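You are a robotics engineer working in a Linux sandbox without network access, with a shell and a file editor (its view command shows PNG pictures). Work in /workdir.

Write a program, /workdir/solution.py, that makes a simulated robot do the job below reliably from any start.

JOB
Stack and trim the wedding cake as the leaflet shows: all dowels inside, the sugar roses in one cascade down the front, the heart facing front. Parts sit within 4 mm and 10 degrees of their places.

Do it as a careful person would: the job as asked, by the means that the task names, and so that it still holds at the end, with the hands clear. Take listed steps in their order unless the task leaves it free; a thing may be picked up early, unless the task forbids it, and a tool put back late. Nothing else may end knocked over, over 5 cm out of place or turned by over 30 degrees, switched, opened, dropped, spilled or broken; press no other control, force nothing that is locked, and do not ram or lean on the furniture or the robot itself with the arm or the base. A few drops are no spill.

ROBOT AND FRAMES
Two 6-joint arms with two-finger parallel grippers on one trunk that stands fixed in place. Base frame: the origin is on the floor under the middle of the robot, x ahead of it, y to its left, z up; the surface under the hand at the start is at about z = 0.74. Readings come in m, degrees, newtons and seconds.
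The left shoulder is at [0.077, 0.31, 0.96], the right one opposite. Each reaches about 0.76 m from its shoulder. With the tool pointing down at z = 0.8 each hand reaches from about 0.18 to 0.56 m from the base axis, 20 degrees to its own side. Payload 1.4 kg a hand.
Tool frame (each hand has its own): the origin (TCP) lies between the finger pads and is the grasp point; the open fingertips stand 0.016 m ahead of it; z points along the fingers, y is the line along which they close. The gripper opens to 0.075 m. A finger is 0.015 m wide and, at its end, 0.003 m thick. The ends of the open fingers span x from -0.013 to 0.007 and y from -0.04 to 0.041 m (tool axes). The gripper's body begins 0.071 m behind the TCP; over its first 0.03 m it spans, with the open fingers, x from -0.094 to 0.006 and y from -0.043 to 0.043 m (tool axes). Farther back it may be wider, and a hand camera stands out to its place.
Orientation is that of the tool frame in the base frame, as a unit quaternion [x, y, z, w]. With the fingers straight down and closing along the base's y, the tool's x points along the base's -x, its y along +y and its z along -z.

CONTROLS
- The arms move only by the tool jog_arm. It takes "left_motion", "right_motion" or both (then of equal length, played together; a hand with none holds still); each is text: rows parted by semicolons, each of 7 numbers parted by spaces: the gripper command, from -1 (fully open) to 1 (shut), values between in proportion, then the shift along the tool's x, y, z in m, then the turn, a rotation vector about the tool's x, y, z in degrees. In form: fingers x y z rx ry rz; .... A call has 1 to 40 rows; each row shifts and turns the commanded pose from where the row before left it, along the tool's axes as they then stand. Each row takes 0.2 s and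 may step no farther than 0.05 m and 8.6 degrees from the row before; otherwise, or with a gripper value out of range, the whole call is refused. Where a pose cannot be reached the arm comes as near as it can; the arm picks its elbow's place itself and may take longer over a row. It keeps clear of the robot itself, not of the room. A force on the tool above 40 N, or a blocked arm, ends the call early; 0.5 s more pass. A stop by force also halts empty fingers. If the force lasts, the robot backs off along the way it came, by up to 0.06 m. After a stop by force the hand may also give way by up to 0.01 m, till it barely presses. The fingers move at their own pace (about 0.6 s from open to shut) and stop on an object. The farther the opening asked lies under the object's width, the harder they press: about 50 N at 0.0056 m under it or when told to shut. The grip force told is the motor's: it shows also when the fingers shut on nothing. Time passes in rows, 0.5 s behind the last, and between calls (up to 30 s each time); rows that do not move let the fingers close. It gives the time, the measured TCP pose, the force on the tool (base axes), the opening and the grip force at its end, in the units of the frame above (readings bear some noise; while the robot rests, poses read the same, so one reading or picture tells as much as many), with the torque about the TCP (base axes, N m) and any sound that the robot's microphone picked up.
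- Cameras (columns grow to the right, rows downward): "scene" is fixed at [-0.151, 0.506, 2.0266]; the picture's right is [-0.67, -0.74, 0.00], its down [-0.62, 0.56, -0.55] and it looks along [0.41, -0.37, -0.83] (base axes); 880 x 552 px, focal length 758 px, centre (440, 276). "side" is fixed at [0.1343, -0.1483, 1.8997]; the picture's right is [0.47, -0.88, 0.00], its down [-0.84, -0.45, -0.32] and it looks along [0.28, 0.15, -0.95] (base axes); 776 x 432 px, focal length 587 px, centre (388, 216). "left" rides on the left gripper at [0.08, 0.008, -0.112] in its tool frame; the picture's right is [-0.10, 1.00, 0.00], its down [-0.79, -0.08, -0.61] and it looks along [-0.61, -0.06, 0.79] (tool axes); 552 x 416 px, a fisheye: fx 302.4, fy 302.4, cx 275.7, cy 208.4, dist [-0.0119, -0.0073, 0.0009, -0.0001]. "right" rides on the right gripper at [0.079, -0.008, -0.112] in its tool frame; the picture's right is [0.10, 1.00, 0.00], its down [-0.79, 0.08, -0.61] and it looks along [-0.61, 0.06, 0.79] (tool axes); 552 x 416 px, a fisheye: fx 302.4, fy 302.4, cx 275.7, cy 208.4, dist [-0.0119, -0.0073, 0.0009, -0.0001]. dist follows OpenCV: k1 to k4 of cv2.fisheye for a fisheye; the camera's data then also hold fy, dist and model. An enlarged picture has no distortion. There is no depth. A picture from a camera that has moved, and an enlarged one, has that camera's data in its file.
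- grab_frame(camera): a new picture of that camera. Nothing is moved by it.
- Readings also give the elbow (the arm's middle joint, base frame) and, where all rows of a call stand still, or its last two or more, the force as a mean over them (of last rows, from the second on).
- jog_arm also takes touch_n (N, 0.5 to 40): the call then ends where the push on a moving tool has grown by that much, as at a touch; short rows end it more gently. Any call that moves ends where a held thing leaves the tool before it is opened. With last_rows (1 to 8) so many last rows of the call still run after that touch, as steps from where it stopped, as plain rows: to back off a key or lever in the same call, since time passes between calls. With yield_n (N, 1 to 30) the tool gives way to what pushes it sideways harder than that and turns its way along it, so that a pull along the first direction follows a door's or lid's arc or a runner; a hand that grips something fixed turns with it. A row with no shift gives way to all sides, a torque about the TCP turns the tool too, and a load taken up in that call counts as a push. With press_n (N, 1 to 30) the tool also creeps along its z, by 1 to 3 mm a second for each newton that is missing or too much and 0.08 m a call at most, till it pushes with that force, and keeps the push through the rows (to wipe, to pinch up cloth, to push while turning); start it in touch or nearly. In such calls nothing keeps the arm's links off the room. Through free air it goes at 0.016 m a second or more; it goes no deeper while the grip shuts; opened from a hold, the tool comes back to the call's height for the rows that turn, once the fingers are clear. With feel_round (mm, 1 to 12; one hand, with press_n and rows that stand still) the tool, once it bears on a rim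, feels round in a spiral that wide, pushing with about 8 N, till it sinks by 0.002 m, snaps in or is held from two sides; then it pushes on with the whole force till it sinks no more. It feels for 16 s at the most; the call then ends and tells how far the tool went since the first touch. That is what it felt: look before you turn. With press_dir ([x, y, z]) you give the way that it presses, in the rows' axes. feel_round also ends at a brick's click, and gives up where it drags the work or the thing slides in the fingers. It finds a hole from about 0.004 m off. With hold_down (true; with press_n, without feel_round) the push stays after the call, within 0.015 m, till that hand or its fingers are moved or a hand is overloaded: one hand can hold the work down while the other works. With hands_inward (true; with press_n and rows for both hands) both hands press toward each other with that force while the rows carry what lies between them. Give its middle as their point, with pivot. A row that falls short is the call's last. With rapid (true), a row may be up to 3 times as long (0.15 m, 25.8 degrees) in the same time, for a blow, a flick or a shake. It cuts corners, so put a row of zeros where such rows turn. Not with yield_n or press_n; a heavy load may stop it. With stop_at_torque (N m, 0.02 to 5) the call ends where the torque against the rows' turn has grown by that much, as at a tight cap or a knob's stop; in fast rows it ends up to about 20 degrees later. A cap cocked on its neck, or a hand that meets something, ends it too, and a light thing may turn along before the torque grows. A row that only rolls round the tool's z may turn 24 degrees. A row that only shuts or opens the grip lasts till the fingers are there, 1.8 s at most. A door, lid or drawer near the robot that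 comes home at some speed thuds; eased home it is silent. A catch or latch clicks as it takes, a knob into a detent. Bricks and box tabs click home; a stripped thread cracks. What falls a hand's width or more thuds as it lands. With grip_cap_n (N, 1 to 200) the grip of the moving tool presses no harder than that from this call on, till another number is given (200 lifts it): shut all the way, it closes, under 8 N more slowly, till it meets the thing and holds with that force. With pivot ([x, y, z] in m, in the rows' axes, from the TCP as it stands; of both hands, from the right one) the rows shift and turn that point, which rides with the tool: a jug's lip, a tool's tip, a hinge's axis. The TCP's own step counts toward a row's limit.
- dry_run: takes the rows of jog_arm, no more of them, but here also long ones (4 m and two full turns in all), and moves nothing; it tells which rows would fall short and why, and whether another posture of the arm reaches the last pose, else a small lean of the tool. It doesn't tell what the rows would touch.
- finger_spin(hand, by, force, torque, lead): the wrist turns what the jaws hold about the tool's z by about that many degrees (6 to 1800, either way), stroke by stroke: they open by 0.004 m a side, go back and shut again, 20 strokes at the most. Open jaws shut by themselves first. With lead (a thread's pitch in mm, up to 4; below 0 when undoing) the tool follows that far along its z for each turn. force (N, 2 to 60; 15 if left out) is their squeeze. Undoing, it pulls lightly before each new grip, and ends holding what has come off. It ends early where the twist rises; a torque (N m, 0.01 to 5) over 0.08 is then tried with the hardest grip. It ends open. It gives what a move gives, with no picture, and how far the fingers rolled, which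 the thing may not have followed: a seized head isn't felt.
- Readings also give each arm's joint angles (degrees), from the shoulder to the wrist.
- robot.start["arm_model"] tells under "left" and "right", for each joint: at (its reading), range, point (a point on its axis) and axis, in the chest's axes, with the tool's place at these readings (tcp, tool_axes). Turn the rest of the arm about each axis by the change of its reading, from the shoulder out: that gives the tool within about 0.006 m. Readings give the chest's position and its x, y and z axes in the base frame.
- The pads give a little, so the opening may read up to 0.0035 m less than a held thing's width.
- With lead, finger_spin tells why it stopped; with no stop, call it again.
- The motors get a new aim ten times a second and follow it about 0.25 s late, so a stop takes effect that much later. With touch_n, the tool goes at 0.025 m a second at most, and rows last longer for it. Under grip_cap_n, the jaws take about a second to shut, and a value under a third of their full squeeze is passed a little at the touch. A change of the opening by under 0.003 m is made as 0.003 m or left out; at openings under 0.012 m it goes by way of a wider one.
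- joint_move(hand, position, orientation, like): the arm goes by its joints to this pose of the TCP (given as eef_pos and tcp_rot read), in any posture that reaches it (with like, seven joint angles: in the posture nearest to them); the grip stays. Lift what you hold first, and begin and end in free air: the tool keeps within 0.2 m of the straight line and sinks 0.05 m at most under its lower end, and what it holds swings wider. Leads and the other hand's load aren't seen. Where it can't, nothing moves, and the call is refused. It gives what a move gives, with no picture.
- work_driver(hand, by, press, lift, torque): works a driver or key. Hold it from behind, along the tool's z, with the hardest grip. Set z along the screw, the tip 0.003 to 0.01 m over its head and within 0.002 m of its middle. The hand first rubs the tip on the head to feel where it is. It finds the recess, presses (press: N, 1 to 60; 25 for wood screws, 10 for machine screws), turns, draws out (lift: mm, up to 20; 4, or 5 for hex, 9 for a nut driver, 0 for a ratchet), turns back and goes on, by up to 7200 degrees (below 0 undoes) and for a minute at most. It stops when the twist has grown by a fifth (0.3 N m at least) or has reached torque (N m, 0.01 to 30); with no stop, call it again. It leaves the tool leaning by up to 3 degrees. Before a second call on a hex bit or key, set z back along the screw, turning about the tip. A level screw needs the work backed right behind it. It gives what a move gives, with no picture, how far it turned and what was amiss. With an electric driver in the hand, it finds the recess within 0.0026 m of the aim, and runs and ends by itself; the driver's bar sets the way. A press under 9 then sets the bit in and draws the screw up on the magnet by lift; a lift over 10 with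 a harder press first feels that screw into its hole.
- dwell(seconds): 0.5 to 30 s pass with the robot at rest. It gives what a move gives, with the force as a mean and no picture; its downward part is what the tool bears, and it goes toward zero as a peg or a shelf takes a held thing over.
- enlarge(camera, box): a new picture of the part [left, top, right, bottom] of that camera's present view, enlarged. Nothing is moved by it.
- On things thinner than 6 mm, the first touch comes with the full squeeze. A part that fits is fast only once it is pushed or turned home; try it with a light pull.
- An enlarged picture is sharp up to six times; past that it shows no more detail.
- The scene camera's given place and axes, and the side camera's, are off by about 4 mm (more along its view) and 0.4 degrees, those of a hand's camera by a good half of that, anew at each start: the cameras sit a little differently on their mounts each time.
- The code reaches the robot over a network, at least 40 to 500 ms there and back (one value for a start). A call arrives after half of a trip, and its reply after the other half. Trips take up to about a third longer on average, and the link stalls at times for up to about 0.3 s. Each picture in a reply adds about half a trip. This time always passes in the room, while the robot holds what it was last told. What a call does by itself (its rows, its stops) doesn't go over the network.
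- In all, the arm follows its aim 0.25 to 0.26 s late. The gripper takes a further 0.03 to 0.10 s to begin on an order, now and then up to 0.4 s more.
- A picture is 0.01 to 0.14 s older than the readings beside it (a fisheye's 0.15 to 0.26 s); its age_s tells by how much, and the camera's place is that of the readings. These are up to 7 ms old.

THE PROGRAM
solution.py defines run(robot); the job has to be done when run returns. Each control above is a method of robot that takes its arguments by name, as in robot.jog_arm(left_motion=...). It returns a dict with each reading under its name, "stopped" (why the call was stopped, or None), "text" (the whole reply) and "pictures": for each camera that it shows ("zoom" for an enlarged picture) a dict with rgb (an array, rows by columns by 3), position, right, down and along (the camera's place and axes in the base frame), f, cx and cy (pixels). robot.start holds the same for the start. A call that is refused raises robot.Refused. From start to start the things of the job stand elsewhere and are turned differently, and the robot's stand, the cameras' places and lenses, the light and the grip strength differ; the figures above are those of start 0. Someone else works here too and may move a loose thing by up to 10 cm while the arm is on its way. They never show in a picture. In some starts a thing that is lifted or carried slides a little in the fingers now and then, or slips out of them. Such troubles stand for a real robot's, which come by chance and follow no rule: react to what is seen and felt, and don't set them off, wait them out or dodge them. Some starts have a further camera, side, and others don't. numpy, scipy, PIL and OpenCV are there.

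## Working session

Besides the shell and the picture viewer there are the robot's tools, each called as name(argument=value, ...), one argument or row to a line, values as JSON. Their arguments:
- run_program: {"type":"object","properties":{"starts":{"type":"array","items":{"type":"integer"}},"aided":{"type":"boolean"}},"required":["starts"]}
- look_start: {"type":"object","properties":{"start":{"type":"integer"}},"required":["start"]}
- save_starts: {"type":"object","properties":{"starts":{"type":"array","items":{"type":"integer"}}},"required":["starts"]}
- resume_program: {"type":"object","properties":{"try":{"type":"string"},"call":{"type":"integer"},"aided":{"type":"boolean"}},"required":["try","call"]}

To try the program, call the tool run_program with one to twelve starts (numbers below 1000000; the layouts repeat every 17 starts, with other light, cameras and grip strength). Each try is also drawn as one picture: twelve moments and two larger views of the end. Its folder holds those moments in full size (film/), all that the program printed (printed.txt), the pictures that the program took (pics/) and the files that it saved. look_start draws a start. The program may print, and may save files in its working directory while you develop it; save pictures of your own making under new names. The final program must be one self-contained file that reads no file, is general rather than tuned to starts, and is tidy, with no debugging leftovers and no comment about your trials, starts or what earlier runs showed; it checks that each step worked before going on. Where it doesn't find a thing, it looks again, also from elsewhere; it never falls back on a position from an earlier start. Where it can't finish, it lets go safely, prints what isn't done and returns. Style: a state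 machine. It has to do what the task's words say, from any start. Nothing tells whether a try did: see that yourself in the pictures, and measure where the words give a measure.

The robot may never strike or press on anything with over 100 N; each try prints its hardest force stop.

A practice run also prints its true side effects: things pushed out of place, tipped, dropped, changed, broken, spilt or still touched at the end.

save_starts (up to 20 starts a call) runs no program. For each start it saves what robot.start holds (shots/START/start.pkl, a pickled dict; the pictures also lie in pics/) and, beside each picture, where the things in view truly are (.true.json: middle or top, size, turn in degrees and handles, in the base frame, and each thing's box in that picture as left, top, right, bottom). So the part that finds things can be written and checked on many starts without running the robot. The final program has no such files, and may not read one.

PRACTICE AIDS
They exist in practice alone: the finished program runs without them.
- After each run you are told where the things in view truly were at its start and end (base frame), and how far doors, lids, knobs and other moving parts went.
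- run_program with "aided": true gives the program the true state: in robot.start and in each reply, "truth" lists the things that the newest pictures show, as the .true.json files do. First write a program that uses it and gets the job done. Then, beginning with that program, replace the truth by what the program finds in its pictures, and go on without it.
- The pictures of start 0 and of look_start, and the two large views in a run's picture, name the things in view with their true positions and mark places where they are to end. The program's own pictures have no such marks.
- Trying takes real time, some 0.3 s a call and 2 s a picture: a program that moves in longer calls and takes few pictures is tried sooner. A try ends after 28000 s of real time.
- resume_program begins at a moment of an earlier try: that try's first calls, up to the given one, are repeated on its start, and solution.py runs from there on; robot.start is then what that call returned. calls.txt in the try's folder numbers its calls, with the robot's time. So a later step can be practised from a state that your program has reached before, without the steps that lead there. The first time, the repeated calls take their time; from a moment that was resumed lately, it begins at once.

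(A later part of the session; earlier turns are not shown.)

```bash
cd /workdir && cat src/a_geom.py src/b_view.py src/c_model.py src/d_things.py
```

```text
import copy
import itertools
from collections import namedtuple

import cv2
import numpy as np
from numpy.linalg import inv as inverse
from scipy.spatial import ConvexHull
from scipy.spatial.transform import Rotation

# ----------------------------------------------------------------------------------------------
# Geometry (metres and degrees; a pose is a 4 x 4 matrix)
# ----------------------------------------------------------------------------------------------
MM = 0.001
UP = np.array([0.0, 0.0, 1.0])


def pose(position=(0, 0, 0), axes=None):
    matrix = np.eye(4)
    matrix[:3, 3] = position
    if axes is not None:
        matrix[:3, :3] = axes
    return matrix


def turned(vector):
    """The rotation matrix of a rotation vector in degrees."""
    return cv2.Rodrigues(np.radians(np.asarray(vector, float)))[0]


def turn_of(axes):
    """The rotation vector in degrees of a rotation matrix."""
    return np.degrees(Rotation.from_matrix(axes).as_rotvec())


def upright(position, yaw=0.0):
    return pose(position, turned(UP * yaw))


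def raised(matrix, height):
    return pose(height * UP) @ matrix


def nudged(matrix, change):
    """Shifted by the first three numbers, and turned about its own origin by the next three (base axes)."""
    return pose(matrix[:3, 3] + change[:3], turned(change[3:6]) @ matrix[:3, :3])


def squashed(factor):
    """Scales along y."""
    return np.diag([1, factor, 1, 1.0])


def carry(matrix, points):
    return np.asarray(points, float) @ matrix[:3, :3].T + matrix[:3, 3]


def yaw_of(matrix):
    return np.degrees(np.arctan2(matrix[1, 0] - matrix[0, 1], matrix[0, 0] + matrix[1, 1]))


def tilt_of(matrix):
    return np.degrees(np.arccos(np.clip(matrix[2, 2], -1, 1)))


def wrap(angle, period=360):
    return (angle + period / 2) % period - period / 2


def polar(radius, angle, z=0.0):
    angle = np.radians(angle)
    return np.stack(np.broadcast_arrays(radius * np.cos(angle), radius * np.sin(angle), z), -1)


def length(vector):
    return np.linalg.norm(vector, axis=-1)


def unit(vector):
    return vector / np.maximum(length(vector), 1e-12)[..., None]

# ----------------------------------------------------------------------------------------------
# Pictures
# ----------------------------------------------------------------------------------------------
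def ramp(value, low, high):
    return np.clip((value - low) / (high - low), 0, 1)


class View:
    """A picture together with the camera that took it."""

    def __init__(self, picture):
        self.colours = cv2.GaussianBlur(np.asarray(picture["rgb"], np.float32), (0, 0), 0.8)
        self.size = np.array(self.colours.shape[1::-1])
        self.eye = np.array(picture["position"], float)
        u, _, v = np.linalg.svd(np.array([picture["right"], picture["down"], picture["along"]], float))
        self.axes = u @ v
        self.f = picture["f"]
        self.centre = np.array([picture["cx"], picture["cy"]]) - 0.5
        self.fisheye = picture["dist"] if picture.get("model") == "fisheye" else None
        self.hidden = np.zeros(self.colours.shape[:2], np.uint8)

    def move(self, matrix):
        self.eye, self.axes = carry(matrix, self.eye), self.axes @ matrix[:3, :3].T

    def project(self, points):
        """Pixels of points given in the base frame."""
        local = (points - self.eye) @ self.axes.T
        if self.fisheye is None:
            return self.centre + self.f * local[..., :2] / np.maximum(local[..., 2:], 1e-3)
        aside = np.maximum(length(local[..., :2]), 1e-9)
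        angle = np.arctan2(aside, local[..., 2])
        bent = angle * np.polyval([*self.fisheye[::-1], 1], np.minimum(angle, 1.4) ** 2)
        return self.centre + self.f * local[..., :2] * (bent / aside)[..., None]

    def behind(self, models, margin=0.002):
        """This view with the parts masked that the models cover."""
        masked = copy.copy(self)
        masked.hidden = self.hidden.copy()
        for solid in (solid for model in models for solid in model.solids):
            depth = (solid.middle - self.eye) @ self.axes[2]
            if depth > 0.02:
                rim = along_loop(solid.outline(self.eye), 0.004)[0]
                corners = [np.clip(self.project(rim), -8000, 8000).round().astype(np.int32)]
                cv2.fillPoly(masked.hidden, corners, 1)
                cv2.polylines(masked.hidden, corners, True, 1, int(2 * margin * self.f / depth) + 1)
        return masked

    def shows(self, pixels):
        inside = np.all((pixels > 2) & (pixels < self.size - 3), -1)
        if self.fisheye is not None:
            inside &= length(pixels - self.centre) < 1.03 * self.f
        return inside & (self.sample(self.hidden, pixels)[..., 0] == 0)

    @staticmethod
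    def sample(image, pixels):
        grid = pixels.astype(np.float32).reshape(pixels.shape[0], -1, 2)
        values = cv2.remap(image, grid, None, cv2.INTER_LINEAR, borderMode=cv2.BORDER_REPLICATE)
        return values.reshape(*pixels.shape[:-1], -1)

    def tones(self, pixels):
        """Brightness, redness and yellowness at the pixels, on a log scale."""
        red, green, blue = np.moveaxis(np.log(self.sample(self.colours, pixels) + 20), -1, 0)
        return (red + green + blue) / 3, red - green, (red + green) / 2 - blue

    def likeness(self, colour, points):
        """How well the picture has the named colour at the points, from 0 to 1."""
        bright, red, yellow = self.tones(self.project(points))
        if colour == "cream":
            return ramp(bright, 4.55, 4.8) * ramp(yellow, 0.0, 0.12) * ramp(red + yellow / 2, 0.46, 0.34)
        if colour == "wood":
            return ramp(red + yellow, 0.08, 0.35) * ramp(bright, 5.45, 5.2)
        if colour == "gold":
            return ramp(yellow, 0.0, 0.2) * ramp(bright, 5.45, 5.2)
        if colour == "pink":
            return ramp(red + yellow, 0.0, 0.3)
        return ramp(red + yellow, 0.0, -0.15)


# ----------------------------------------------------------------------------------------------
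# Shapes: convex solids, and lines drawn on them
# ----------------------------------------------------------------------------------------------
class Solid:
    """The convex hull of some points. Its outline counts as an edge with the given weight."""

    def __init__(self, points, weight=1.0, planes=None):
        self.points, self.weight = np.asarray(points, float).reshape(-1, 3), weight
        self.planes = np.unique(ConvexHull(self.points).equations.round(6), axis=0) if planes is None else planes
        self.middle = (self.points.min(0) + self.points.max(0)) / 2
        self.radius = length(self.points - self.middle).max()

    def moved(self, matrix, weight):
        return Solid(carry(matrix, self.points), self.weight * weight, self.planes @ inverse(matrix))

    def entry(self, eye, rays):
        """How far along each unit ray the solid begins; infinite where the ray misses it."""
        distance = np.full(len(rays), np.inf)
        offset = self.middle - eye
        near = offset @ offset - (rays @ offset) ** 2 < self.radius ** 2
        if near.any():
            rate = rays[near] @ self.planes[:, :3].T
            rate[rate == 0] = 1e-12
            cross = -(self.planes[:, :3] @ eye + self.planes[:, 3]) / rate
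            enters = np.where(rate < 0, cross, -np.inf).max(1)
            leaves = np.where(rate > 0, cross, np.inf).min(1)
            distance[near] = np.where((enters < leaves) & (enters > 0), enters, np.inf)
        return distance

    def outline(self, eye):
        """The corners of the silhouette as it is seen from the eye."""
        along = unit(self.middle - eye)
        across = unit(np.cross(along, [0.31, 0.53, 0.79]))
        local = (self.points - eye) @ np.array([across, np.cross(along, across), along]).T
        flat = 1000 * local[:, :2] / np.maximum(local[:, 2:], 1e-4)
        return self.points[cv2.convexHull(flat.astype(np.float32), returnPoints=False)[:, 0]]


def lathe(profile, at=(0, 0, 0), sides=24):
    """The points of a round body; the profile lists (radius, height) in millimetres."""
    angles = np.arange(sides) * 360 / sides
    grown = MM / np.cos(np.pi / sides) ** 0.7
    return np.concatenate([polar(radius * grown, angles, z * MM) for radius, z in profile]) + at


def boxed(profile):
    """The points of a body with corners; the profile lists (depth, width, height) in millimetres."""
    return MM * np.array([[sx * depth / 2, sy * width / 2, z] for depth, width, z in profile
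                          for sx, sy in ((-1, -1), (-1, 1), (1, 1), (1, -1))])


def along_loop(corners, spacing, least=12):
    """Evenly spaced points on a closed line, and the line's direction at them."""
    closed = np.vstack([corners, corners[:1]])
    way = np.concatenate([[0], np.cumsum(length(np.diff(closed, axis=0)))])
    count = max(least, int(way[-1] / spacing))
    steps = (np.arange(count) + 0.5) * way[-1] / count
    piece = np.searchsorted(way, steps) - 1
    direction = unit(closed[piece + 1] - closed[piece])
    return closed[piece] + direction * (steps - way[piece])[:, None], direction


class Model:
    """Solids, and closed lines drawn on them (the rims of holes, the edges of faces)."""

    def __init__(self, solids=(), lines=()):
        self.solids, self.lines = list(solids), list(lines)

    def __add__(self, other):
        return Model(self.solids + other.solids, self.lines + other.lines)

    def moved(self, matrix, weight=1.0):
        return Model([solid.moved(matrix, weight) for solid in self.solids],
                     [(carry(matrix, line), own * weight) for line, own in self.lines])

    def bulk(self):
        """The radius of a ball around its first solid that holds it all."""
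        return max(length(solid.points - self.solids[0].middle).max() for solid in self.solids)

    def clearance(self, points, far=0.1):
        """The distance of each point from the solids, rather too small than too great, and at most far."""
        distance = np.full(points.shape[:-1], far)
        for solid in self.solids:
            around = length(points - solid.middle) - solid.radius
            near = around < distance
            if near.any():
                faces = (points[near] @ solid.planes[:, :3].T + solid.planes[:, 3]).max(1)
                distance[near] = np.minimum(distance[near], np.maximum(faces, around[near]))
        return distance

    def edges(self, eye, spacing):
        """Points on the edges that the eye sees, the edges' direction there, and their weights."""
        loops = [(solid.outline(eye), solid.weight, index) for index, solid in enumerate(self.solids) if solid.weight]
        loops += [(line, weight, -1) for line, weight in self.lines if weight]
        pieces = [along_loop(line, spacing) for line, _, _ in loops]
        points, directions = (np.concatenate(column) for column in zip(*pieces))
        weights, owners = np.repeat([loop[1:] for loop in loops], [len(piece[0]) for piece in pieces], axis=0).T
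        rays, distance = unit(points - eye), length(points - eye)
        seen = np.ones(len(points), bool)
        for index, solid in enumerate(self.solids):
            seen &= (owners == index) | (solid.entry(eye, rays) > distance - 0.0006)
        return points[seen], directions[seen], weights[seen]


# ----------------------------------------------------------------------------------------------
# The things of the job (sizes in millimetres)
# ----------------------------------------------------------------------------------------------
TABLE = 0.74
PEG_DIAGONAL = 0.0168
TRUNK = Model([Solid(boxed([(318, 892, 740), (318, 892, 847)]))]
              + [Solid(lathe([(58, 847), (58, 1000)], (0.06, side, 0), 12)) for side in (-0.3, 0.3)])

# How a part is held: the TCP's height over its origin and distance short of its axis; the headings (from its
# own yaw) and the lean of the hand that suit it; the opening to approach with; the opening and force of the grip.
Hold = namedtuple("Hold", "height short headings lean opening width force")
ANY_HEADING = np.arange(-180, 180, 10)


class Thing:
    """A shape and its believed place: an offset from its carrier (a thing or a hand), or from the base frame."""

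    def __init__(self, name, model, rise=0.0, colour=None, footprint=None, period=360, holes=()):
        self.name, self.model = name, model
        self.rise = rise * MM          # height of its origin above its foot
        self.colour = colour
        self.footprint = footprint     # lower and upper rim of its main body
        self.period = period           # the turn after which it looks the same
        self.holes = list(holes)       # middle and diameter of each
        self.sure = 0.68               # the share of its edges that a picture must confirm
        self.hold, self.weight = None, 0.0
        self.squash = 1.0              # the share of its width that the grip leaves to a soft thing
        self.carrier, self.offset, self.parts = None, None, []
        self.fixed = False             # it stands fast, with its front toward the robot
        self.done = False

    @property
    def pose(self):
        return self.offset if self.carrier is None else self.carrier.pose @ self.offset

    @property
    def place(self):
        return self.pose[:3, 3]

    def put(self, offset, carrier=None):
        if self.carrier is not None:
            self.carrier.parts.remove(self)
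        if carrier is not None:
            carrier.parts.append(self)
        self.carrier, self.offset = carrier, offset
        return self

    @property
    def base(self):
        """The thing on the table that carries it."""
        return self.carrier.base if isinstance(self.carrier, Thing) else self

    @property
    def foot(self):
        return carry(self.pose, -self.rise * UP)

    @property
    def height(self):
        return max(solid.points[:, 2].max() for solid in self.model.solids) + self.rise

    @property
    def radius(self):
        return length(self.model.solids[0].points[:, :2]).max()

    def whole(self, weight=1.0):
        """Its model together with everything that it carries, whose edges get the given weight."""
        return sum((part.whole().moved(part.offset, weight) for part in self.parts), self.model)

    def placed(self):
        return self.whole().moved(self.pose)


def rims(holes, weight):
    return [(lathe([(diameter / 2, 0)], hole), weight) for hole, diameter in holes]


def make_tier(name, radius, height, peg, dowel_holes=(), rose_holes=()):
    """The origin is the middle of the top face; at yaw 0 the tier stands as the leaflet shows it."""
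    rounded = [(radius - 2.8 + 2.8 * np.cos(a), 2.8 * np.sin(a) - 2.8) for a in np.radians([0, 45, 90])]
    solids = [Solid(lathe([(radius, 10 - height), *rounded], sides=48)),
              Solid(lathe([(radius + 0.3, -height), (radius + 0.3, 10 - height)], sides=48), 0.3),
              Solid(boxed([(12, 12, 0), (12, 12, peg - 3), (8, 8, peg)]))]
    creases = [(boxed([(12, 12, 0), (12, 12, peg - 3)])[[corner, corner + 4]], 0.4) for corner in range(4)]
    footprint = lathe([(radius, 15 - height)]), lathe([(radius, 0)])
    holes = [(hole, 13) for hole in dowel_holes] + [(hole, 6.5) for hole in rose_holes]
    tier = Thing(name, Model(solids, creases + rims(holes, 2)), height, "cream", footprint, 360 if holes else 90, holes)
    tier.peg, tier.dowel_holes, tier.rose_holes = peg * MM, list(dowel_holes), list(rose_holes)
    tier.weight = 1.65e-5 * radius ** 2 * height
    tier.hold = Hold(20 * MM, 0, (-135, -45, 45, 135), 30, 0.034, 0.0145, 5)
    return tier


def make_large_tier():
    tier = make_tier("large tier", 100, 80, 30, polar(46 * MM, [-45, 45, -135, 135]), polar(88 * MM, [124, 154, 184]))
    tier.model += Model([Solid(lathe([(118, -80), (118, -81)], sides=48), 0.5), Solid(lathe([(90, -81), (90, -110)]), 0)])
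    tier.rise, tier.sure, tier.fixed = 110 * MM, 0.56, True
    return tier


def make_dowel(name, size):
    """The origin is the lower tip."""
    dowel = Thing(name, Model([Solid(lathe([(4.5, 0), (6, 2.1), (6, size - 2.1), (4.5, size)]))]), period=10)
    dowel.stem = size * MM
    dowel.hold = Hold((size - 8) * MM, 0, ANY_HEADING, 35, 0.032, 0.011, 25)
    return dowel


def make_rose():
    """The origin is the tip of the stem."""
    rose = Thing("rose", Model([Solid(lathe([(1.75, 0), (2.75, 1.5), (2.75, 30)], sides=16)),
                                Solid(lathe([(11, 28), (13.5, 37), (7, 42)]), 0.3)]), period=10)
    rose.stem, rose.pinkness, rose.sure = 26 * MM, 0.0, 0.6
    rose.hold = Hold(45 * MM, 6 * MM, ANY_HEADING, 40, 0.044, 0.029, 10)
    return rose


def make_holder(name, depth, width, diameter, sunk, slots):
    """A wooden block whose origin is the middle of its top face; slots lists (x, y, part)."""
    body = boxed([(depth, width, -28), (depth, width, 0)])
    holes = [MM * np.array([x, y, 0.0]) for x, y, _ in slots]
    lines = [(body[4:], 0.5)] + rims([(hole, diameter) for hole in holes], 0.7)
    holder = Thing(name, Model([Solid(body)], lines), 28, "wood", (body[:4], body[4:]))
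    for hole, (_, _, part) in zip(holes, slots):
        part.put(pose(hole - sunk * MM * UP), holder)
    return holder


def make_heart():
    """The origin is the middle of its foot; at yaw 0 it faces front."""
    foot = boxed([(22, 22, 0), (22, 22, 30)])
    bead = lathe([(2.6 * np.cos(a), 2.6 * np.sin(a)) for a in np.radians([-70, -35, 0, 35, 70])], sides=8)
    bends = MM * np.array([(0, 0, 31.6), (0, 24.3, 55), (0, 27.6, 66), (0, 21.8, 74.4), (0, 13, 77.8), (0, 4, 73.9), (0, 0, 66.3)])
    wire = [Solid(np.vstack([bead + a * [1, side, 1], bead + b * [1, side, 1]]), 0.4)
            for side in (-1, 1) for a, b in zip(bends, bends[1:])]
    heart = Thing("heart", Model([Solid(foot), *wire], [(foot[4:], 0.5)]), 0, "gold", (foot[:4] + 0.004 * UP, foot[4:] - 0.004 * UP), 180)
    heart.sure = 0.53
    heart.hold = Hold(29 * MM, 4 * MM, (-90, 90), 40, 0.044, 0.021, 15)
    return heart


def make_leaflet():
    """The origin is the middle of its lower front edge."""
    sheet = MM * np.array([(x + thick, y, z) for x, z in ((0, 0), (152, 261)) for y in (-212.5, 212.5) for thick in (0, 2)])
    return Thing("leaflet", Model([Solid(sheet), Solid(np.vstack([sheet * [1, 0.97, 0.97] + [0.003, 0, 0], sheet * [1.2, 0.97, 0]]), 0)]))


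class Slot:
    """A place for a part of some kind: its seat on the host that takes it, and how far it slides to get there."""

    def __init__(self, kind, host, seat, depth=0.0, let_go=0.0, is_hole=False):
        self.kind, self.host, self.seat, self.depth, self.is_hole = kind, host, seat, depth, is_hole
        self.let_go = let_go    # the height over the seat at which the fingers open

    def __str__(self):
        return f"{self.kind} on the {self.host.name}"

    @property
    def pose(self):
        return self.seat if self.host is None else self.host.pose @ self.seat

    @property
    def mouth(self):
        """Where the part's foot begins to go in: the top of the hole or the tip of the peg."""
        return self.pose[:3, 3] + self.depth * UP if self.is_hole else self.host.place + self.depth * UP


def hole_for(kind, part, tier, hole, guided):
    return Slot(kind, tier, pose(hole - part.stem * UP), part.stem, part.stem - guided, True)


def peg_for(part, tier):
    """The grip narrows a soft tier's socket, so that it takes only the peg's tip till the fingers ease."""
    return Slot(part.name, tier, pose(part.rise * UP), tier.peg, tier.peg - 0.004 if part.weight else 0.001)


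class World:
    """Everything that is on the table."""

    def __init__(self):
        self.large = make_large_tier()
        self.medium = make_tier("medium tier", 70, 62, 30, polar(29 * MM, [0, -120, 120]), polar(58 * MM, [186, 230]))
        self.small = make_tier("small tier", 42.5, 56, 24)
        self.long_dowels = [make_dowel("long dowel", 76) for _ in range(4)]
        self.short_dowels = [make_dowel("short dowel", 58) for _ in range(3)]
        self.roses = [make_rose() for _ in range(5)]
        self.rack = make_holder("dowel rack", 90, 200, 13.6, 20,
                                [(25, y, dowel) for y, dowel in zip((-75, -25, 25, 75), self.long_dowels)]
                                + [(-25, y, dowel) for y, dowel in zip((-50, 0, 50), self.short_dowels)])
        self.block = make_holder("flower block", 95, 170, 7.6, 16,
                                 [(*at, rose) for at, rose in zip(((27, -60), (27, 0), (27, 60), (-27, -30), (-27, 30)), self.roses)])
        self.heart, self.leaflet = make_heart(), make_leaflet()
        self.things = [self.large, self.leaflet, self.medium, self.small, self.rack, self.block, self.heart,
                       *self.long_dowels, *self.short_dowels, *self.roses]
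        self.setbacks, self.dice = 0, np.random.default_rng(0)

    def whim(self, shape):
        """Costs by chance, so that a step that has failed is not tried in just the same way again."""
        return self.dice.uniform(0, min(1.2 * self.setbacks, 4), shape)

    def leaflet_steps(self):
        """The slots in the order in which the leaflet fills them."""
        large, medium = self.large, self.medium
        roses = [(tier, hole) for tier in (large, medium) for hole in tier.rose_holes]
        return [*(hole_for("long dowel", self.long_dowels[0], large, hole, 0.03) for hole in large.dowel_holes),
                peg_for(medium, large),
                *(hole_for("short dowel", self.short_dowels[0], medium, hole, 0.026) for hole in medium.dowel_holes),
                peg_for(self.small, medium),
                *(hole_for(colour + " rose", self.roses[0], tier, hole, 0.018)
                  for colour, (tier, hole) in zip(("blue", "pink", "blue", "pink", "blue"), roses)),
                peg_for(self.heart, self.small)]

    def spare(self, kind):
        """The parts of a kind that have yet to be set; one that is already somewhere on the cake comes first."""
        parts = [thing for thing in self.things if thing.name == kind and not thing.done]
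        return [part for part in parts if part.base is self.large] or parts

    def unknown(self):
        """The things that have to be found."""
        return [thing for thing in self.things if thing.offset is None and thing is not self.leaflet]

    def cake_around(self, host):
        """The cake with the marks of one tier alone, since each has some play on its peg."""
        def shape(thing):
            return sum(map(shape, thing.parts), thing.model.moved(thing.pose, float(thing.colour == "cream")))
        return Model(shape(self.large).solids, host.model.moved(host.pose).lines)

    def standing(self, but=None):
        """The things that are known to stand on the table itself."""
        return [thing for thing in self.things if thing.carrier is None and thing.offset is not None and thing is not but]

    def obstacles(self, but=None):
        def shape(thing):
            parts = (shape(part) for part in thing.parts if part is not but)
            return sum(parts, thing.model.moved(thing.pose))
        return sum((shape(thing) for thing in self.standing(but)), TRUNK)
```

```bash
cd /workdir && cat src/e_fit.py src/f_find.py src/i_see.py
```

```text
# ----------------------------------------------------------------------------------------------
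# Fitting a model to the edges in a picture
# ----------------------------------------------------------------------------------------------
MOST_TRIES = 36


def nearest_edges(view, points, directions, reach):
    """For each point: its pixel, the edge's normal, the way to the best edge across it, and that edge's strength."""
    pixels = view.project(points)
    tangent = unit(view.project(points + 1e-4 * directions) - pixels)
    normal = tangent[:, ::-1] * [1, -1]
    steps = np.arange(-reach - 2, reach + 3)
    line = pixels[:, None] + steps[:, None] * normal[:, None]
    profile = sum(view.sample(view.colours, line + side * tangent[:, None]) for side in (-1.5, 0, 1.5)) / 3
    change = length(profile[:, 2:] - profile[:, :-2])
    before, here, after = change[:, :-2], change[:, 1:-1], change[:, 2:]
    strength = here / (profile[:, 2:-2].mean(-1) + 60)
    score = np.minimum(strength, 0.15 + 0.2 * strength) * np.exp(-(steps[2:-2] / reach) ** 2)
    score *= (here >= after) & (here > before)
    best = np.arange(len(points)), score.argmax(1)
    bend = np.minimum(before[best] - 2 * here[best] + after[best], -1e-9)
    offset = steps[2:-2][best[1]] + np.clip(0.5 * (before[best] - after[best]) / bend, -0.5, 0.5)
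    usable = (score[best] > 0) & view.shows(pixels) & view.shows(pixels + offset[:, None] * normal)
    return pixels, normal, offset, usable * ramp(strength[best], 0.02, 0.08)


def edge_table(view, model, placed, slopes, window, scale):
    """A row for each point on the model's visible edges: the way in pixels to the picture's edge, that edge's
    strength, the point's weight, the window, and how far each of the slopes of the pose moves the point that way."""
    local, directions, weights = model.edges(carry(inverse(placed), view.eye), 5 / scale)
    shown = np.flatnonzero(view.shows(view.project(carry(placed, local)))) if len(local) else []
    if len(shown) < 10:
        return np.zeros((0, 4 + len(slopes)))
    points = carry(placed, local[shown])
    pixels, normal, offset, strength = nearest_edges(view, points, directions[shown] @ placed[:3, :3].T, window)
    slide = np.stack([((view.project(points + 1e-5 * axis) - pixels) * normal).sum(1) for axis in np.eye(3)], 1) / 1e-5
    rates = np.stack([(carry(slope, local[shown]) * slide).sum(1) for slope in slopes], 1)
    return np.c_[offset, strength, weights[shown], np.full(len(shown), window), rates]


def adjust(sights, place, spread, reach):
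    """Finds the values with which the edges of some models lie on those of the pictures.

    sights: pairs of a view and a model. place(values): the pose of each of the models.
    spread: how far each value may be from zero.
    reach: how far from the models' edges the pictures are searched at first, in metres (for all, or for each).
    Returns the values, and for each sight the share of the visible edges that the picture confirms.
    """
    spread, values = np.array(spread, float), np.zeros(len(spread))
    scales = np.array([view.f / length(view.eye - carry(placed, model.solids[0].middle))
                       for (view, model), placed in zip(sights, place(values))])
    widest = np.clip(reach * scales, 3, 60)
    for windows in [*np.geomspace(widest, 3, 1 + int(2.5 * np.log(widest.max() / 3))).round().astype(int), [3] * len(sights)]:
        poses = np.array(place(values))
        slopes = np.stack([(place(values + 1e-3 * step) - poses) / 1e-3 for step in np.diag(spread)], 1)
        tables = [edge_table(*sight, *details) for sight, *details in zip(sights, poses, slopes, windows, scales)]
        table, step = np.vstack(tables), np.zeros(len(spread))
        (offset, strength, weights, window), rates = table[:, :4].T, table[:, 4:]
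        for width in np.geomspace(window, np.maximum(0.7, window / 5), 6):
            trust = 0.25 * weights * strength / (width + (offset - rates @ step) ** 2 / width) ** 2
            step = np.linalg.solve(rates.T @ (rates * trust[:, None]) + np.eye(len(step)), rates.T @ (trust * offset) - values / spread)
        values = values + step * spread
    confirmed = [(table[:, 1] > 0.15) & (abs(table[:, 0] - table[:, 4:] @ step) < max(1.0, 0.0003 * scale))
                 for table, scale in zip(tables, scales)]
    return values, np.array([table[:, 2] @ good / (table[:, 2].sum() + 3) for table, good in zip(tables, confirmed)])


def fit(view, model, guess, spread, reach):
    """Moves one model from a guess, which may be off by the spread (three shifts, three turns), onto one picture."""
    values, qualities = adjust([(view, model)], lambda values: [nudged(guess, values)], spread, reach)
    return nudged(guess, values), qualities[0]


def likely_shifts(view, model, guess, limits, step):
    """Shifts within the limits that bring the model's edges near the picture's, with their scores, the best first."""
    local, directions, weights = model.edges(carry(inverse(guess), view.eye), max(0.002, model.bulk() / 25))
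    points, directions = carry(guess, local), directions @ guess[:3, :3].T
    shown = np.flatnonzero(view.shows(view.project(points))) if len(points) else []
    if len(shown) < 10:
        return []
    shown = shown[::1 + len(shown) // 120]
    points, directions, weights = points[shown], directions[shown], weights[shown]
    across = 0.7 * step * unit(np.cross(directions, points - view.eye))
    aside = view.project(points + across) - view.project(points)
    shifts = np.array(list(itertools.product(*(step * np.arange(-count, count + 1) for count in (np.array(limits) / step).round()))))
    pixels = view.project(points + shifts[:, None])
    left, right = view.sample(view.colours, pixels + aside), view.sample(view.colours, pixels - aside)
    strength = ramp(length(left - right) / ((left + right).mean(-1) / 2 + 60), 0.03, 0.2) * view.shows(pixels)
    scores, found = strength @ weights / weights.sum(), []
    sight = unit(points.mean(0) - view.eye)
    while len(found) < MOST_TRIES and scores.max() > 0:
        best = scores.argmax()
        found.append((scores[best], shifts[best]))
        scores[length(np.cross(shifts - shifts[best], sight)) < 1.6 * step] = 0
    return found


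def seek(view, model, guesses, spread, rounds=2):
    """Like fit, but for several guesses that may each be off by twice the spread."""
    limits = 2 * np.array(spread[:3])
    step = min(max(limits.max() / 8, 0.003), model.bulk() / 12)
    limits = np.minimum(limits, 8 * step)
    starts = [(score, pose(shift) @ guess) for guess in guesses for score, shift in likely_shifts(view, model, guess, limits, step)]
    best = guesses[0], 0.0
    for tries, (_, start) in enumerate(sorted(starts, key=lambda start: -start[0])[:MOST_TRIES]):
        best = max(best, fit(view, model, start, spread, 1.4 * step), key=lambda trial: trial[1])
        if best[1] > max(0.85 - 0.015 * tries, 0.72):
            return best
    if rounds > 1:
        best = max(best, seek(view, model, [best[0]], np.multiply(spread, (0.5, 0.5, 0.5, 1, 1, 1)), rounds - 1), key=lambda trial: trial[1])
    return best

# ----------------------------------------------------------------------------------------------
# Finding a standing thing in a picture
# ----------------------------------------------------------------------------------------------
def likely_poses(view, thing, centre, span, count):
    """Poses on the table at which the thing's footprint is filled with its colour and the ground around it is not."""
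    cell = 0.004
    steps = np.arange(-span, span, cell)
    ground = np.stack(np.meshgrid(centre[0] + steps, centre[1] + steps, [TABLE + thing.rise], indexing="ij"), -1)[:, :, 0]
    levels = [ground + rim[0, 2] * UP for rim in thing.footprint]
    shown = np.all([view.shows(view.project(level)) for level in levels], 0).astype(float)
    filled = shown * np.min([view.likeness(thing.colour, level) for level in levels], 0)
    covered = (filled + shown * (1 - np.max([view.likeness("blue", level) for level in levels], 0))) / 2
    rim = thing.footprint[0]
    half = int(length(rim[:, :2]).max() / cell) + 6
    yaws = np.arange(0, 180, 10) if thing.holes == [] and thing.period == 360 else np.zeros(1)
    scores = []
    for yaw in yaws:
        inner = np.zeros((2 * half + 1,) * 2, np.uint8)
        corners = carry(upright((0, 0, 0), yaw), rim)[:, 1::-1] / cell + half
        cv2.fillPoly(inner, [corners.round().astype(np.int32)], 1)
        outer = cv2.dilate(inner, np.ones((9, 9))) - cv2.dilate(inner, np.ones((3, 3)))
        means = []
        for zone, image in ((inner, filled), (outer, covered)):
            total, area = (cv2.filter2D(layer, -1, zone.astype(float), borderType=cv2.BORDER_CONSTANT) for layer in (image, shown))
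            means.append(total / np.maximum(area, 0.6 * zone.sum()))
        scores.append(means[0] - means[1])
    best, poses = np.max(scores, 0), []
    while len(poses) < count and best.max() > 0.25:
        at = np.unravel_index(best.argmax(), best.shape)
        poses.append(upright(ground[at], yaws[np.argmax([score[at] for score in scores])]))
        best[length(ground - ground[at]) < 0.04] = 0
    return poses


def turn_by_holes(view, tier, placed, turns):
    """Which of the turns about its own axis brings a tier's open holes onto spots that are darker than their surroundings."""
    cover = Model([solid for part in tier.parts for solid in part.whole().moved(part.offset).solids if solid.middle[2] > 0])
    holes = [(hole, diameter) for hole, diameter in tier.holes if cover.clearance(hole[None])[0] > 0.004]
    if not holes:
        return 0.0
    view = view.behind([cover.moved(placed)])
    rings = np.array([[lathe([(share * diameter, 0)], hole, 8) for share in (0.25, 0.8)] for hole, diameter in holes])
    pixels = view.project(np.array([carry(placed @ upright((0, 0, 0), turn), rings) for turn in turns]))
    bright, shown = view.tones(pixels)[0], view.shows(pixels)
    darkness = ramp(np.median(bright[:, :, 1], -1) - bright[:, :, 0].mean(-1), 0.06, 0.4) * shown[:, :, 0].all(-1)
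    return turns[np.argmax(darkness.sum(1) - 0.1 * (turns / turns.max()) ** 2)]


def best_turn(view, thing, placed, slack):
    """Tries the turns about its own axis that the thing's outline does not tell apart."""
    if thing.holes:
        turns = [0, turn_by_holes(view, thing, placed, np.arange(-40, 41) if thing.fixed else np.arange(-180, 180))][thing.fixed:]
    else:
        turns = range(0, thing.period, 15 if thing.period < 360 else 360)
    spread = (0.005, 0.005, slack[0], slack[1], slack[1], 8)
    return max((fit(view, thing.whole(), placed @ upright((0, 0, 0), turn), spread, 0.004) for turn in turns), key=lambda trial: trial[1])


def best_pose(view, thing, guess, slack):
    """The pose near a guess that the picture confirms best, and how well.

    slack: how far the camera may be from where it is thought to be (metres, degrees).
    """
    model, spread = thing.whole(), (0.012, 0.012, slack[0], slack[1], slack[1], 10)
    if thing.colour == "cream":
        return best_turn(view, thing, seek(view, Model(model.solids), [guess], spread)[0], slack)
    turns = (0, 180) if thing.period == 360 else range(0, thing.period, 15)
    return seek(view, model, [guess @ upright((0, 0, 0), turn) for turn in turns], spread)


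def find_leaflet(view, leaflet, cake):
    """The leaflet stands behind the cake and faces the robot."""
    trials = [fit(view, leaflet.model, upright([cake[0] + back, cake[1] + aside, TABLE], yaw), (0.03, 0.03, 0.003, 0.3, 0.3, 10), 0.03)
              for back in (0.18, 0.22, 0.26) for aside in (-0.12, -0.06, 0, 0.06, 0.12) for yaw in (-8, 8)]
    return max(trials, key=lambda trial: trial[1])


# ----------------------------------------------------------------------------------------------
# Keeping track of the things
# ----------------------------------------------------------------------------------------------
class Watch:
    """Updates the world, and the arms' corrections, from pictures."""

    def __init__(self, world, fixed, arms):
        self.world, self.fixed, self.arms = world, fixed, arms

    def screened(self, view, thing):
        """The view without the parts in which a hand, its load or a nearer thing may hide the thing."""
        distance = np.inf if thing.offset is None else length((thing.base.place - view.eye)[:2])
        models = [other.placed() for other in self.world.standing(thing.base)
                  if length((other.place - view.eye)[:2]) < distance and other is not self.world.leaflet]
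        loads = [part.model.moved(arm.pose @ squashed(part.squash) @ part.offset) for arm in self.arms for part in arm.parts]
        return view.behind(models + loads + [arm.gripper() for arm in self.arms])

    def search(self, camera, view, thing, centre, span):
        """Looks for the thing around a point. Returns whether it was found."""
        for guess in likely_poses(self.screened(view, thing), thing, centre, span, 3):
            bulk = thing.whole().bulk()
            small = bulk * view.f / length(guess[:3, 3] - view.eye) < 70
            closer = camera.look(carry(guess, thing.model.solids[0].middle), 1.5 * bulk) if small else view
            placed, quality = best_pose(self.screened(closer, thing), thing, guess, camera.slack)
            if quality > thing.sure and tilt_of(placed) < 3 * camera.slack[1] + 1:
                self.accept(camera, closer, thing, placed)
                return True
        return False

    def accept(self, camera, view, thing, placed):
        """Things stand upright on the table: any tilt or wrong height in what a hand's camera sees is the arm's."""
        eye = carry(camera.pose, camera.lens.eye)
        axis = np.cross(placed[:3, 2], UP)
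        level = pose(eye) @ pose(axes=turned(unit(axis) * tilt_of(placed))) @ pose(-eye)
        level = raised(level, TABLE + thing.rise - (level @ placed)[2, 3])
        seen = level @ placed
        if camera in self.arms:
            camera.correct(level)
        if thing.offset is not None:
            turn = yaw_of(seen) - yaw_of(thing.pose)
            seen = seen @ upright((0, 0, 0), wrap(turn, thing.period) - turn)
        thing.put(upright(seen[:3, 3], yaw_of(seen)))
        if thing is self.world.block:
            view = copy.copy(view)
            view.move(level)
            self.sort_roses(view)

    def survey(self, things, cameras):
        """Looks for the things all over the table, with one camera after the other."""
        for camera in cameras:
            missing = [thing for thing in things if thing.offset is None and thing.footprint is not None]
            view = camera.look() if missing else None
            for thing in missing:
                before = camera.pose
                if self.search(camera, view, thing, (0.5, 0.0), 0.68):
                    view.move(camera.pose @ inverse(before))

    def place_leaflet(self):
        """Where no camera shows the leaflet, it counts as standing close behind the cake."""
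        cake = self.world.large.place
        placed, quality = max((find_leaflet(camera.look(), self.world.leaflet, cake) for camera in self.fixed), key=lambda trial: trial[1])
        self.world.leaflet.put(placed if quality > 0.75 else upright([cake[0] + 0.18, cake[1], TABLE]))

    def locate(self, arm, thing):
        """Finds a standing thing from where the hand is, also if it has been moved."""
        view = arm.look()
        clear, shift = self.screened(view, thing), 0.008 + 0.045 * length(thing.place - view.eye)
        placed, quality = seek(clear, thing.whole(), [thing.pose], (shift,) * 3 + (3,) * 3)
        if thing.fixed:
            if quality < thing.sure:
                raise Trouble(f"the {thing.name} is not in sight")
            arm.correct(thing.pose @ inverse(placed))
            return
        placed, quality = best_turn(clear, thing, placed, arm.slack)
        if quality > thing.sure:
            self.accept(arm, view, thing, placed)
        elif not self.search(arm, view, thing, thing.place, 0.16):
            thing.put(None)
            raise Trouble(f"the {thing.name} is not where it was")

    def register(self, arm, thing):
        """Corrects the arm's pose by a thing that it has just located."""
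        view = self.screened(arm.look(), thing)
        placed, quality = fit(view, thing.whole(), thing.pose, (0.004,) * 3 + (1.0,) * 3, 0.005)
        if quality < thing.sure:
            placed, quality = max((placed, quality), seek(view, thing.whole(), [thing.pose], (0.006,) * 3 + (1.5,) * 3), key=lambda trial: trial[1])
        if quality < 0.75 * thing.sure:
            raise Trouble(f"the {thing.name} is not in sight")
        arm.correct(thing.pose @ inverse(placed))

    def orbit(self, arm, view, tier):
        """The round cake looks alike from all sides: only the holes tell how far around it the hand is."""
        view = self.screened(view, tier)
        placed = fit(view, self.world.cake_around(tier).moved(inverse(tier.pose)), tier.pose, (0.004,) * 3 + (1.0, 1.0, 0.1), 0.006)[0]
        placed = placed @ upright((0, 0, 0), turn_by_holes(view, tier, placed, np.arange(-10, 10.1, 0.25)))
        note('orbit', arm.name, '%.1f' % yaw_of(placed @ inverse(tier.pose)))
        return tier.pose @ inverse(placed)

    def see_together(self, holder, watcher, part, slot, rough):
        """Corrects the poses of both arms, and the part's place in the fingers, by how both see it over the cake."""
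        at = (part.foot + slot.mouth) / 2 + 0.25 * part.height * UP
        radius = max(0.7 * part.height, 0.05, 1.7 * part.radius) + 0.6 * length(part.foot - slot.mouth) + 0.015 * rough
        views = [holder.look() if part.weight else holder.look(at, radius), watcher.look(at, radius)]
        if rough and slot.is_hole:
            for arm, view, error in [(arm, view, self.orbit(arm, view, slot.host)) for arm, view in zip((holder, watcher), views)]:
                arm.correct(error)
                view.move(error)
        bare = [view.behind([arm.gripper() for arm in self.arms], 0.001) for view in views]
        cake, tool, axis = self.world.cake_around(slot.host), holder.pose, pose(slot.host.place)
        spread, around = ((0.004,) * 3 + (2.0,) * 3, 2.0) if rough else ((0.002,) * 3 + (0.7,) * 3, 0.3)

        def settle(grip):
            held = part.model.moved(part.offset)
            sights = [(view.behind([held.moved(tool @ grip)], 0.003 if rough else 0.001), cake) for view in bare]
            sights += [(view, held + cake.moved(inverse(tool @ grip), 0)) for view in bare]

            def changes(values):
                hand = axis @ upright((0, 0, 0), values[19]) @ inverse(axis) @ nudged(tool, values) @ inverse(tool)
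                return hand, nudged(axis, values[6:]) @ inverse(axis), nudged(grip, values[12:]) @ squashed(1 + values[18])

            def place(values):
                hand, eye, grasp = changes(values)
                return [inverse(hand), inverse(eye), tool @ grasp, inverse(eye) @ hand @ tool @ grasp]

            slip = (0.0015, 0.0005, 0.0015, 1, 3, 1, 0.02 if part.weight else 1e-6)
            reach = np.array([0.008, 0.003, 0.005, 0.008] if rough else [0.004, 0.003, 0.004, 0.004])
            values, qualities = adjust(sights, place, (*spread, 0.002, 0.002, 0.002, 0.3, 0.3, around, *slip, around), reach)
            return qualities, changes(values)

        qualities, found = settle(squashed(part.squash))
        if qualities[3] < 0.7:
            side = copy.copy(bare[1])
            side.move(inverse(tool))
            pivots = [pose(axes=turned([0, angle, 0])) @ squashed(part.squash) for angle in (0, -6, 6, -12, 12, -20, 20, -30, 30)]
            trial = settle(seek(side, part.model.moved(part.offset), pivots, (0.008, 0.0005, 0.008, 1, 5, 1))[0])
            note('SEEK', qualities * 10, trial[0] * 10)
            if trial[0].sum() > qualities.sum() + 0.15:
                qualities, found = trial
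        _ST['both'] = qualities, found  # note(
        if np.any(qualities < ([0.35, 0.35, 0.1, 0.1] if rough else [0.35, 0.35, 0.3, 0.6 * part.sure])):
            raise Trouble(f"the {part.name} is not seen over the cake")
        holder.correct(found[0])
        watcher.correct(found[1])
        part.squash = length(found[2][:3, 1])
        part.put(found[2] @ squashed(1 / part.squash) @ part.offset, holder)

    def height_in(self, cameras, part, slot):
        """How high a part that was let go stands over its seat, or None if none of the cameras sees it there.

        A dowel that is all the way in does not show.
        """
        cake = self.world.large
        for camera in cameras:
            view = camera.look(slot.mouth, max(0.06, 1.7 * part.radius))
            clear = self.screened(view, cake)
            placed, quality = fit(clear, cake.whole(), cake.pose, (0.002,) * 3 + (0.3,) * 3, 0.004)
            if quality < cake.sure:
                placed = max((placed, quality), seek(clear, cake.whole(), [cake.pose], (0.008,) * 3 + (1.0,) * 3), key=lambda trial: trial[1])[0]
            view.move(cake.pose @ inverse(placed))
            view, trials = view.behind([arm.gripper() for arm in self.arms]), []
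            for height in np.arange(0, slot.depth + 0.004, 0.004):
                guess = raised(slot.pose, height)
                model = part.model + slot.host.model.moved(inverse(guess) @ slot.host.pose, 0)
                trials.append(fit(view, model, guess, (0.0005, 0.0005, 0.002, 0.5, 0.5, 2), 0.003))
            placed, quality = max(trials, key=lambda trial: trial[1])
            note('heights', np.array([t[1] for t in trials[:9]]) * 10, 'best %.2f at %.1f yaw %.1f' % (quality, 1000 * (placed[2, 3] - slot.pose[2, 3]), wrap(yaw_of(placed) - yaw_of(slot.pose))), camera.name)
            height = placed[2, 3] - slot.pose[2, 3]
            if quality > (0.85 if height > 0.003 else 0.5) * part.sure:
                return height
            if "dowel" in part.name:
                return 0.0
        note('UNSEEN')
        return None

    def sort_roses(self, view):
        """Names the roses in the flower block by their colour; the two that look most so are pink."""
        roses = self.world.roses
        for rose in set(roses) & set(self.world.block.parts):
            spots = carry(rose.pose, lathe([(3, 40), (6, 39)], sides=6))
            rose.pinkness += np.mean((view.likeness("pink", spots) - view.likeness("blue", spots)) * view.shows(view.project(spots)))
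        for rank, rose in enumerate(sorted(roses, key=lambda rose: -rose.pinkness)):
            rose.name = "pink rose" if rank < 2 else "blue rose"
```

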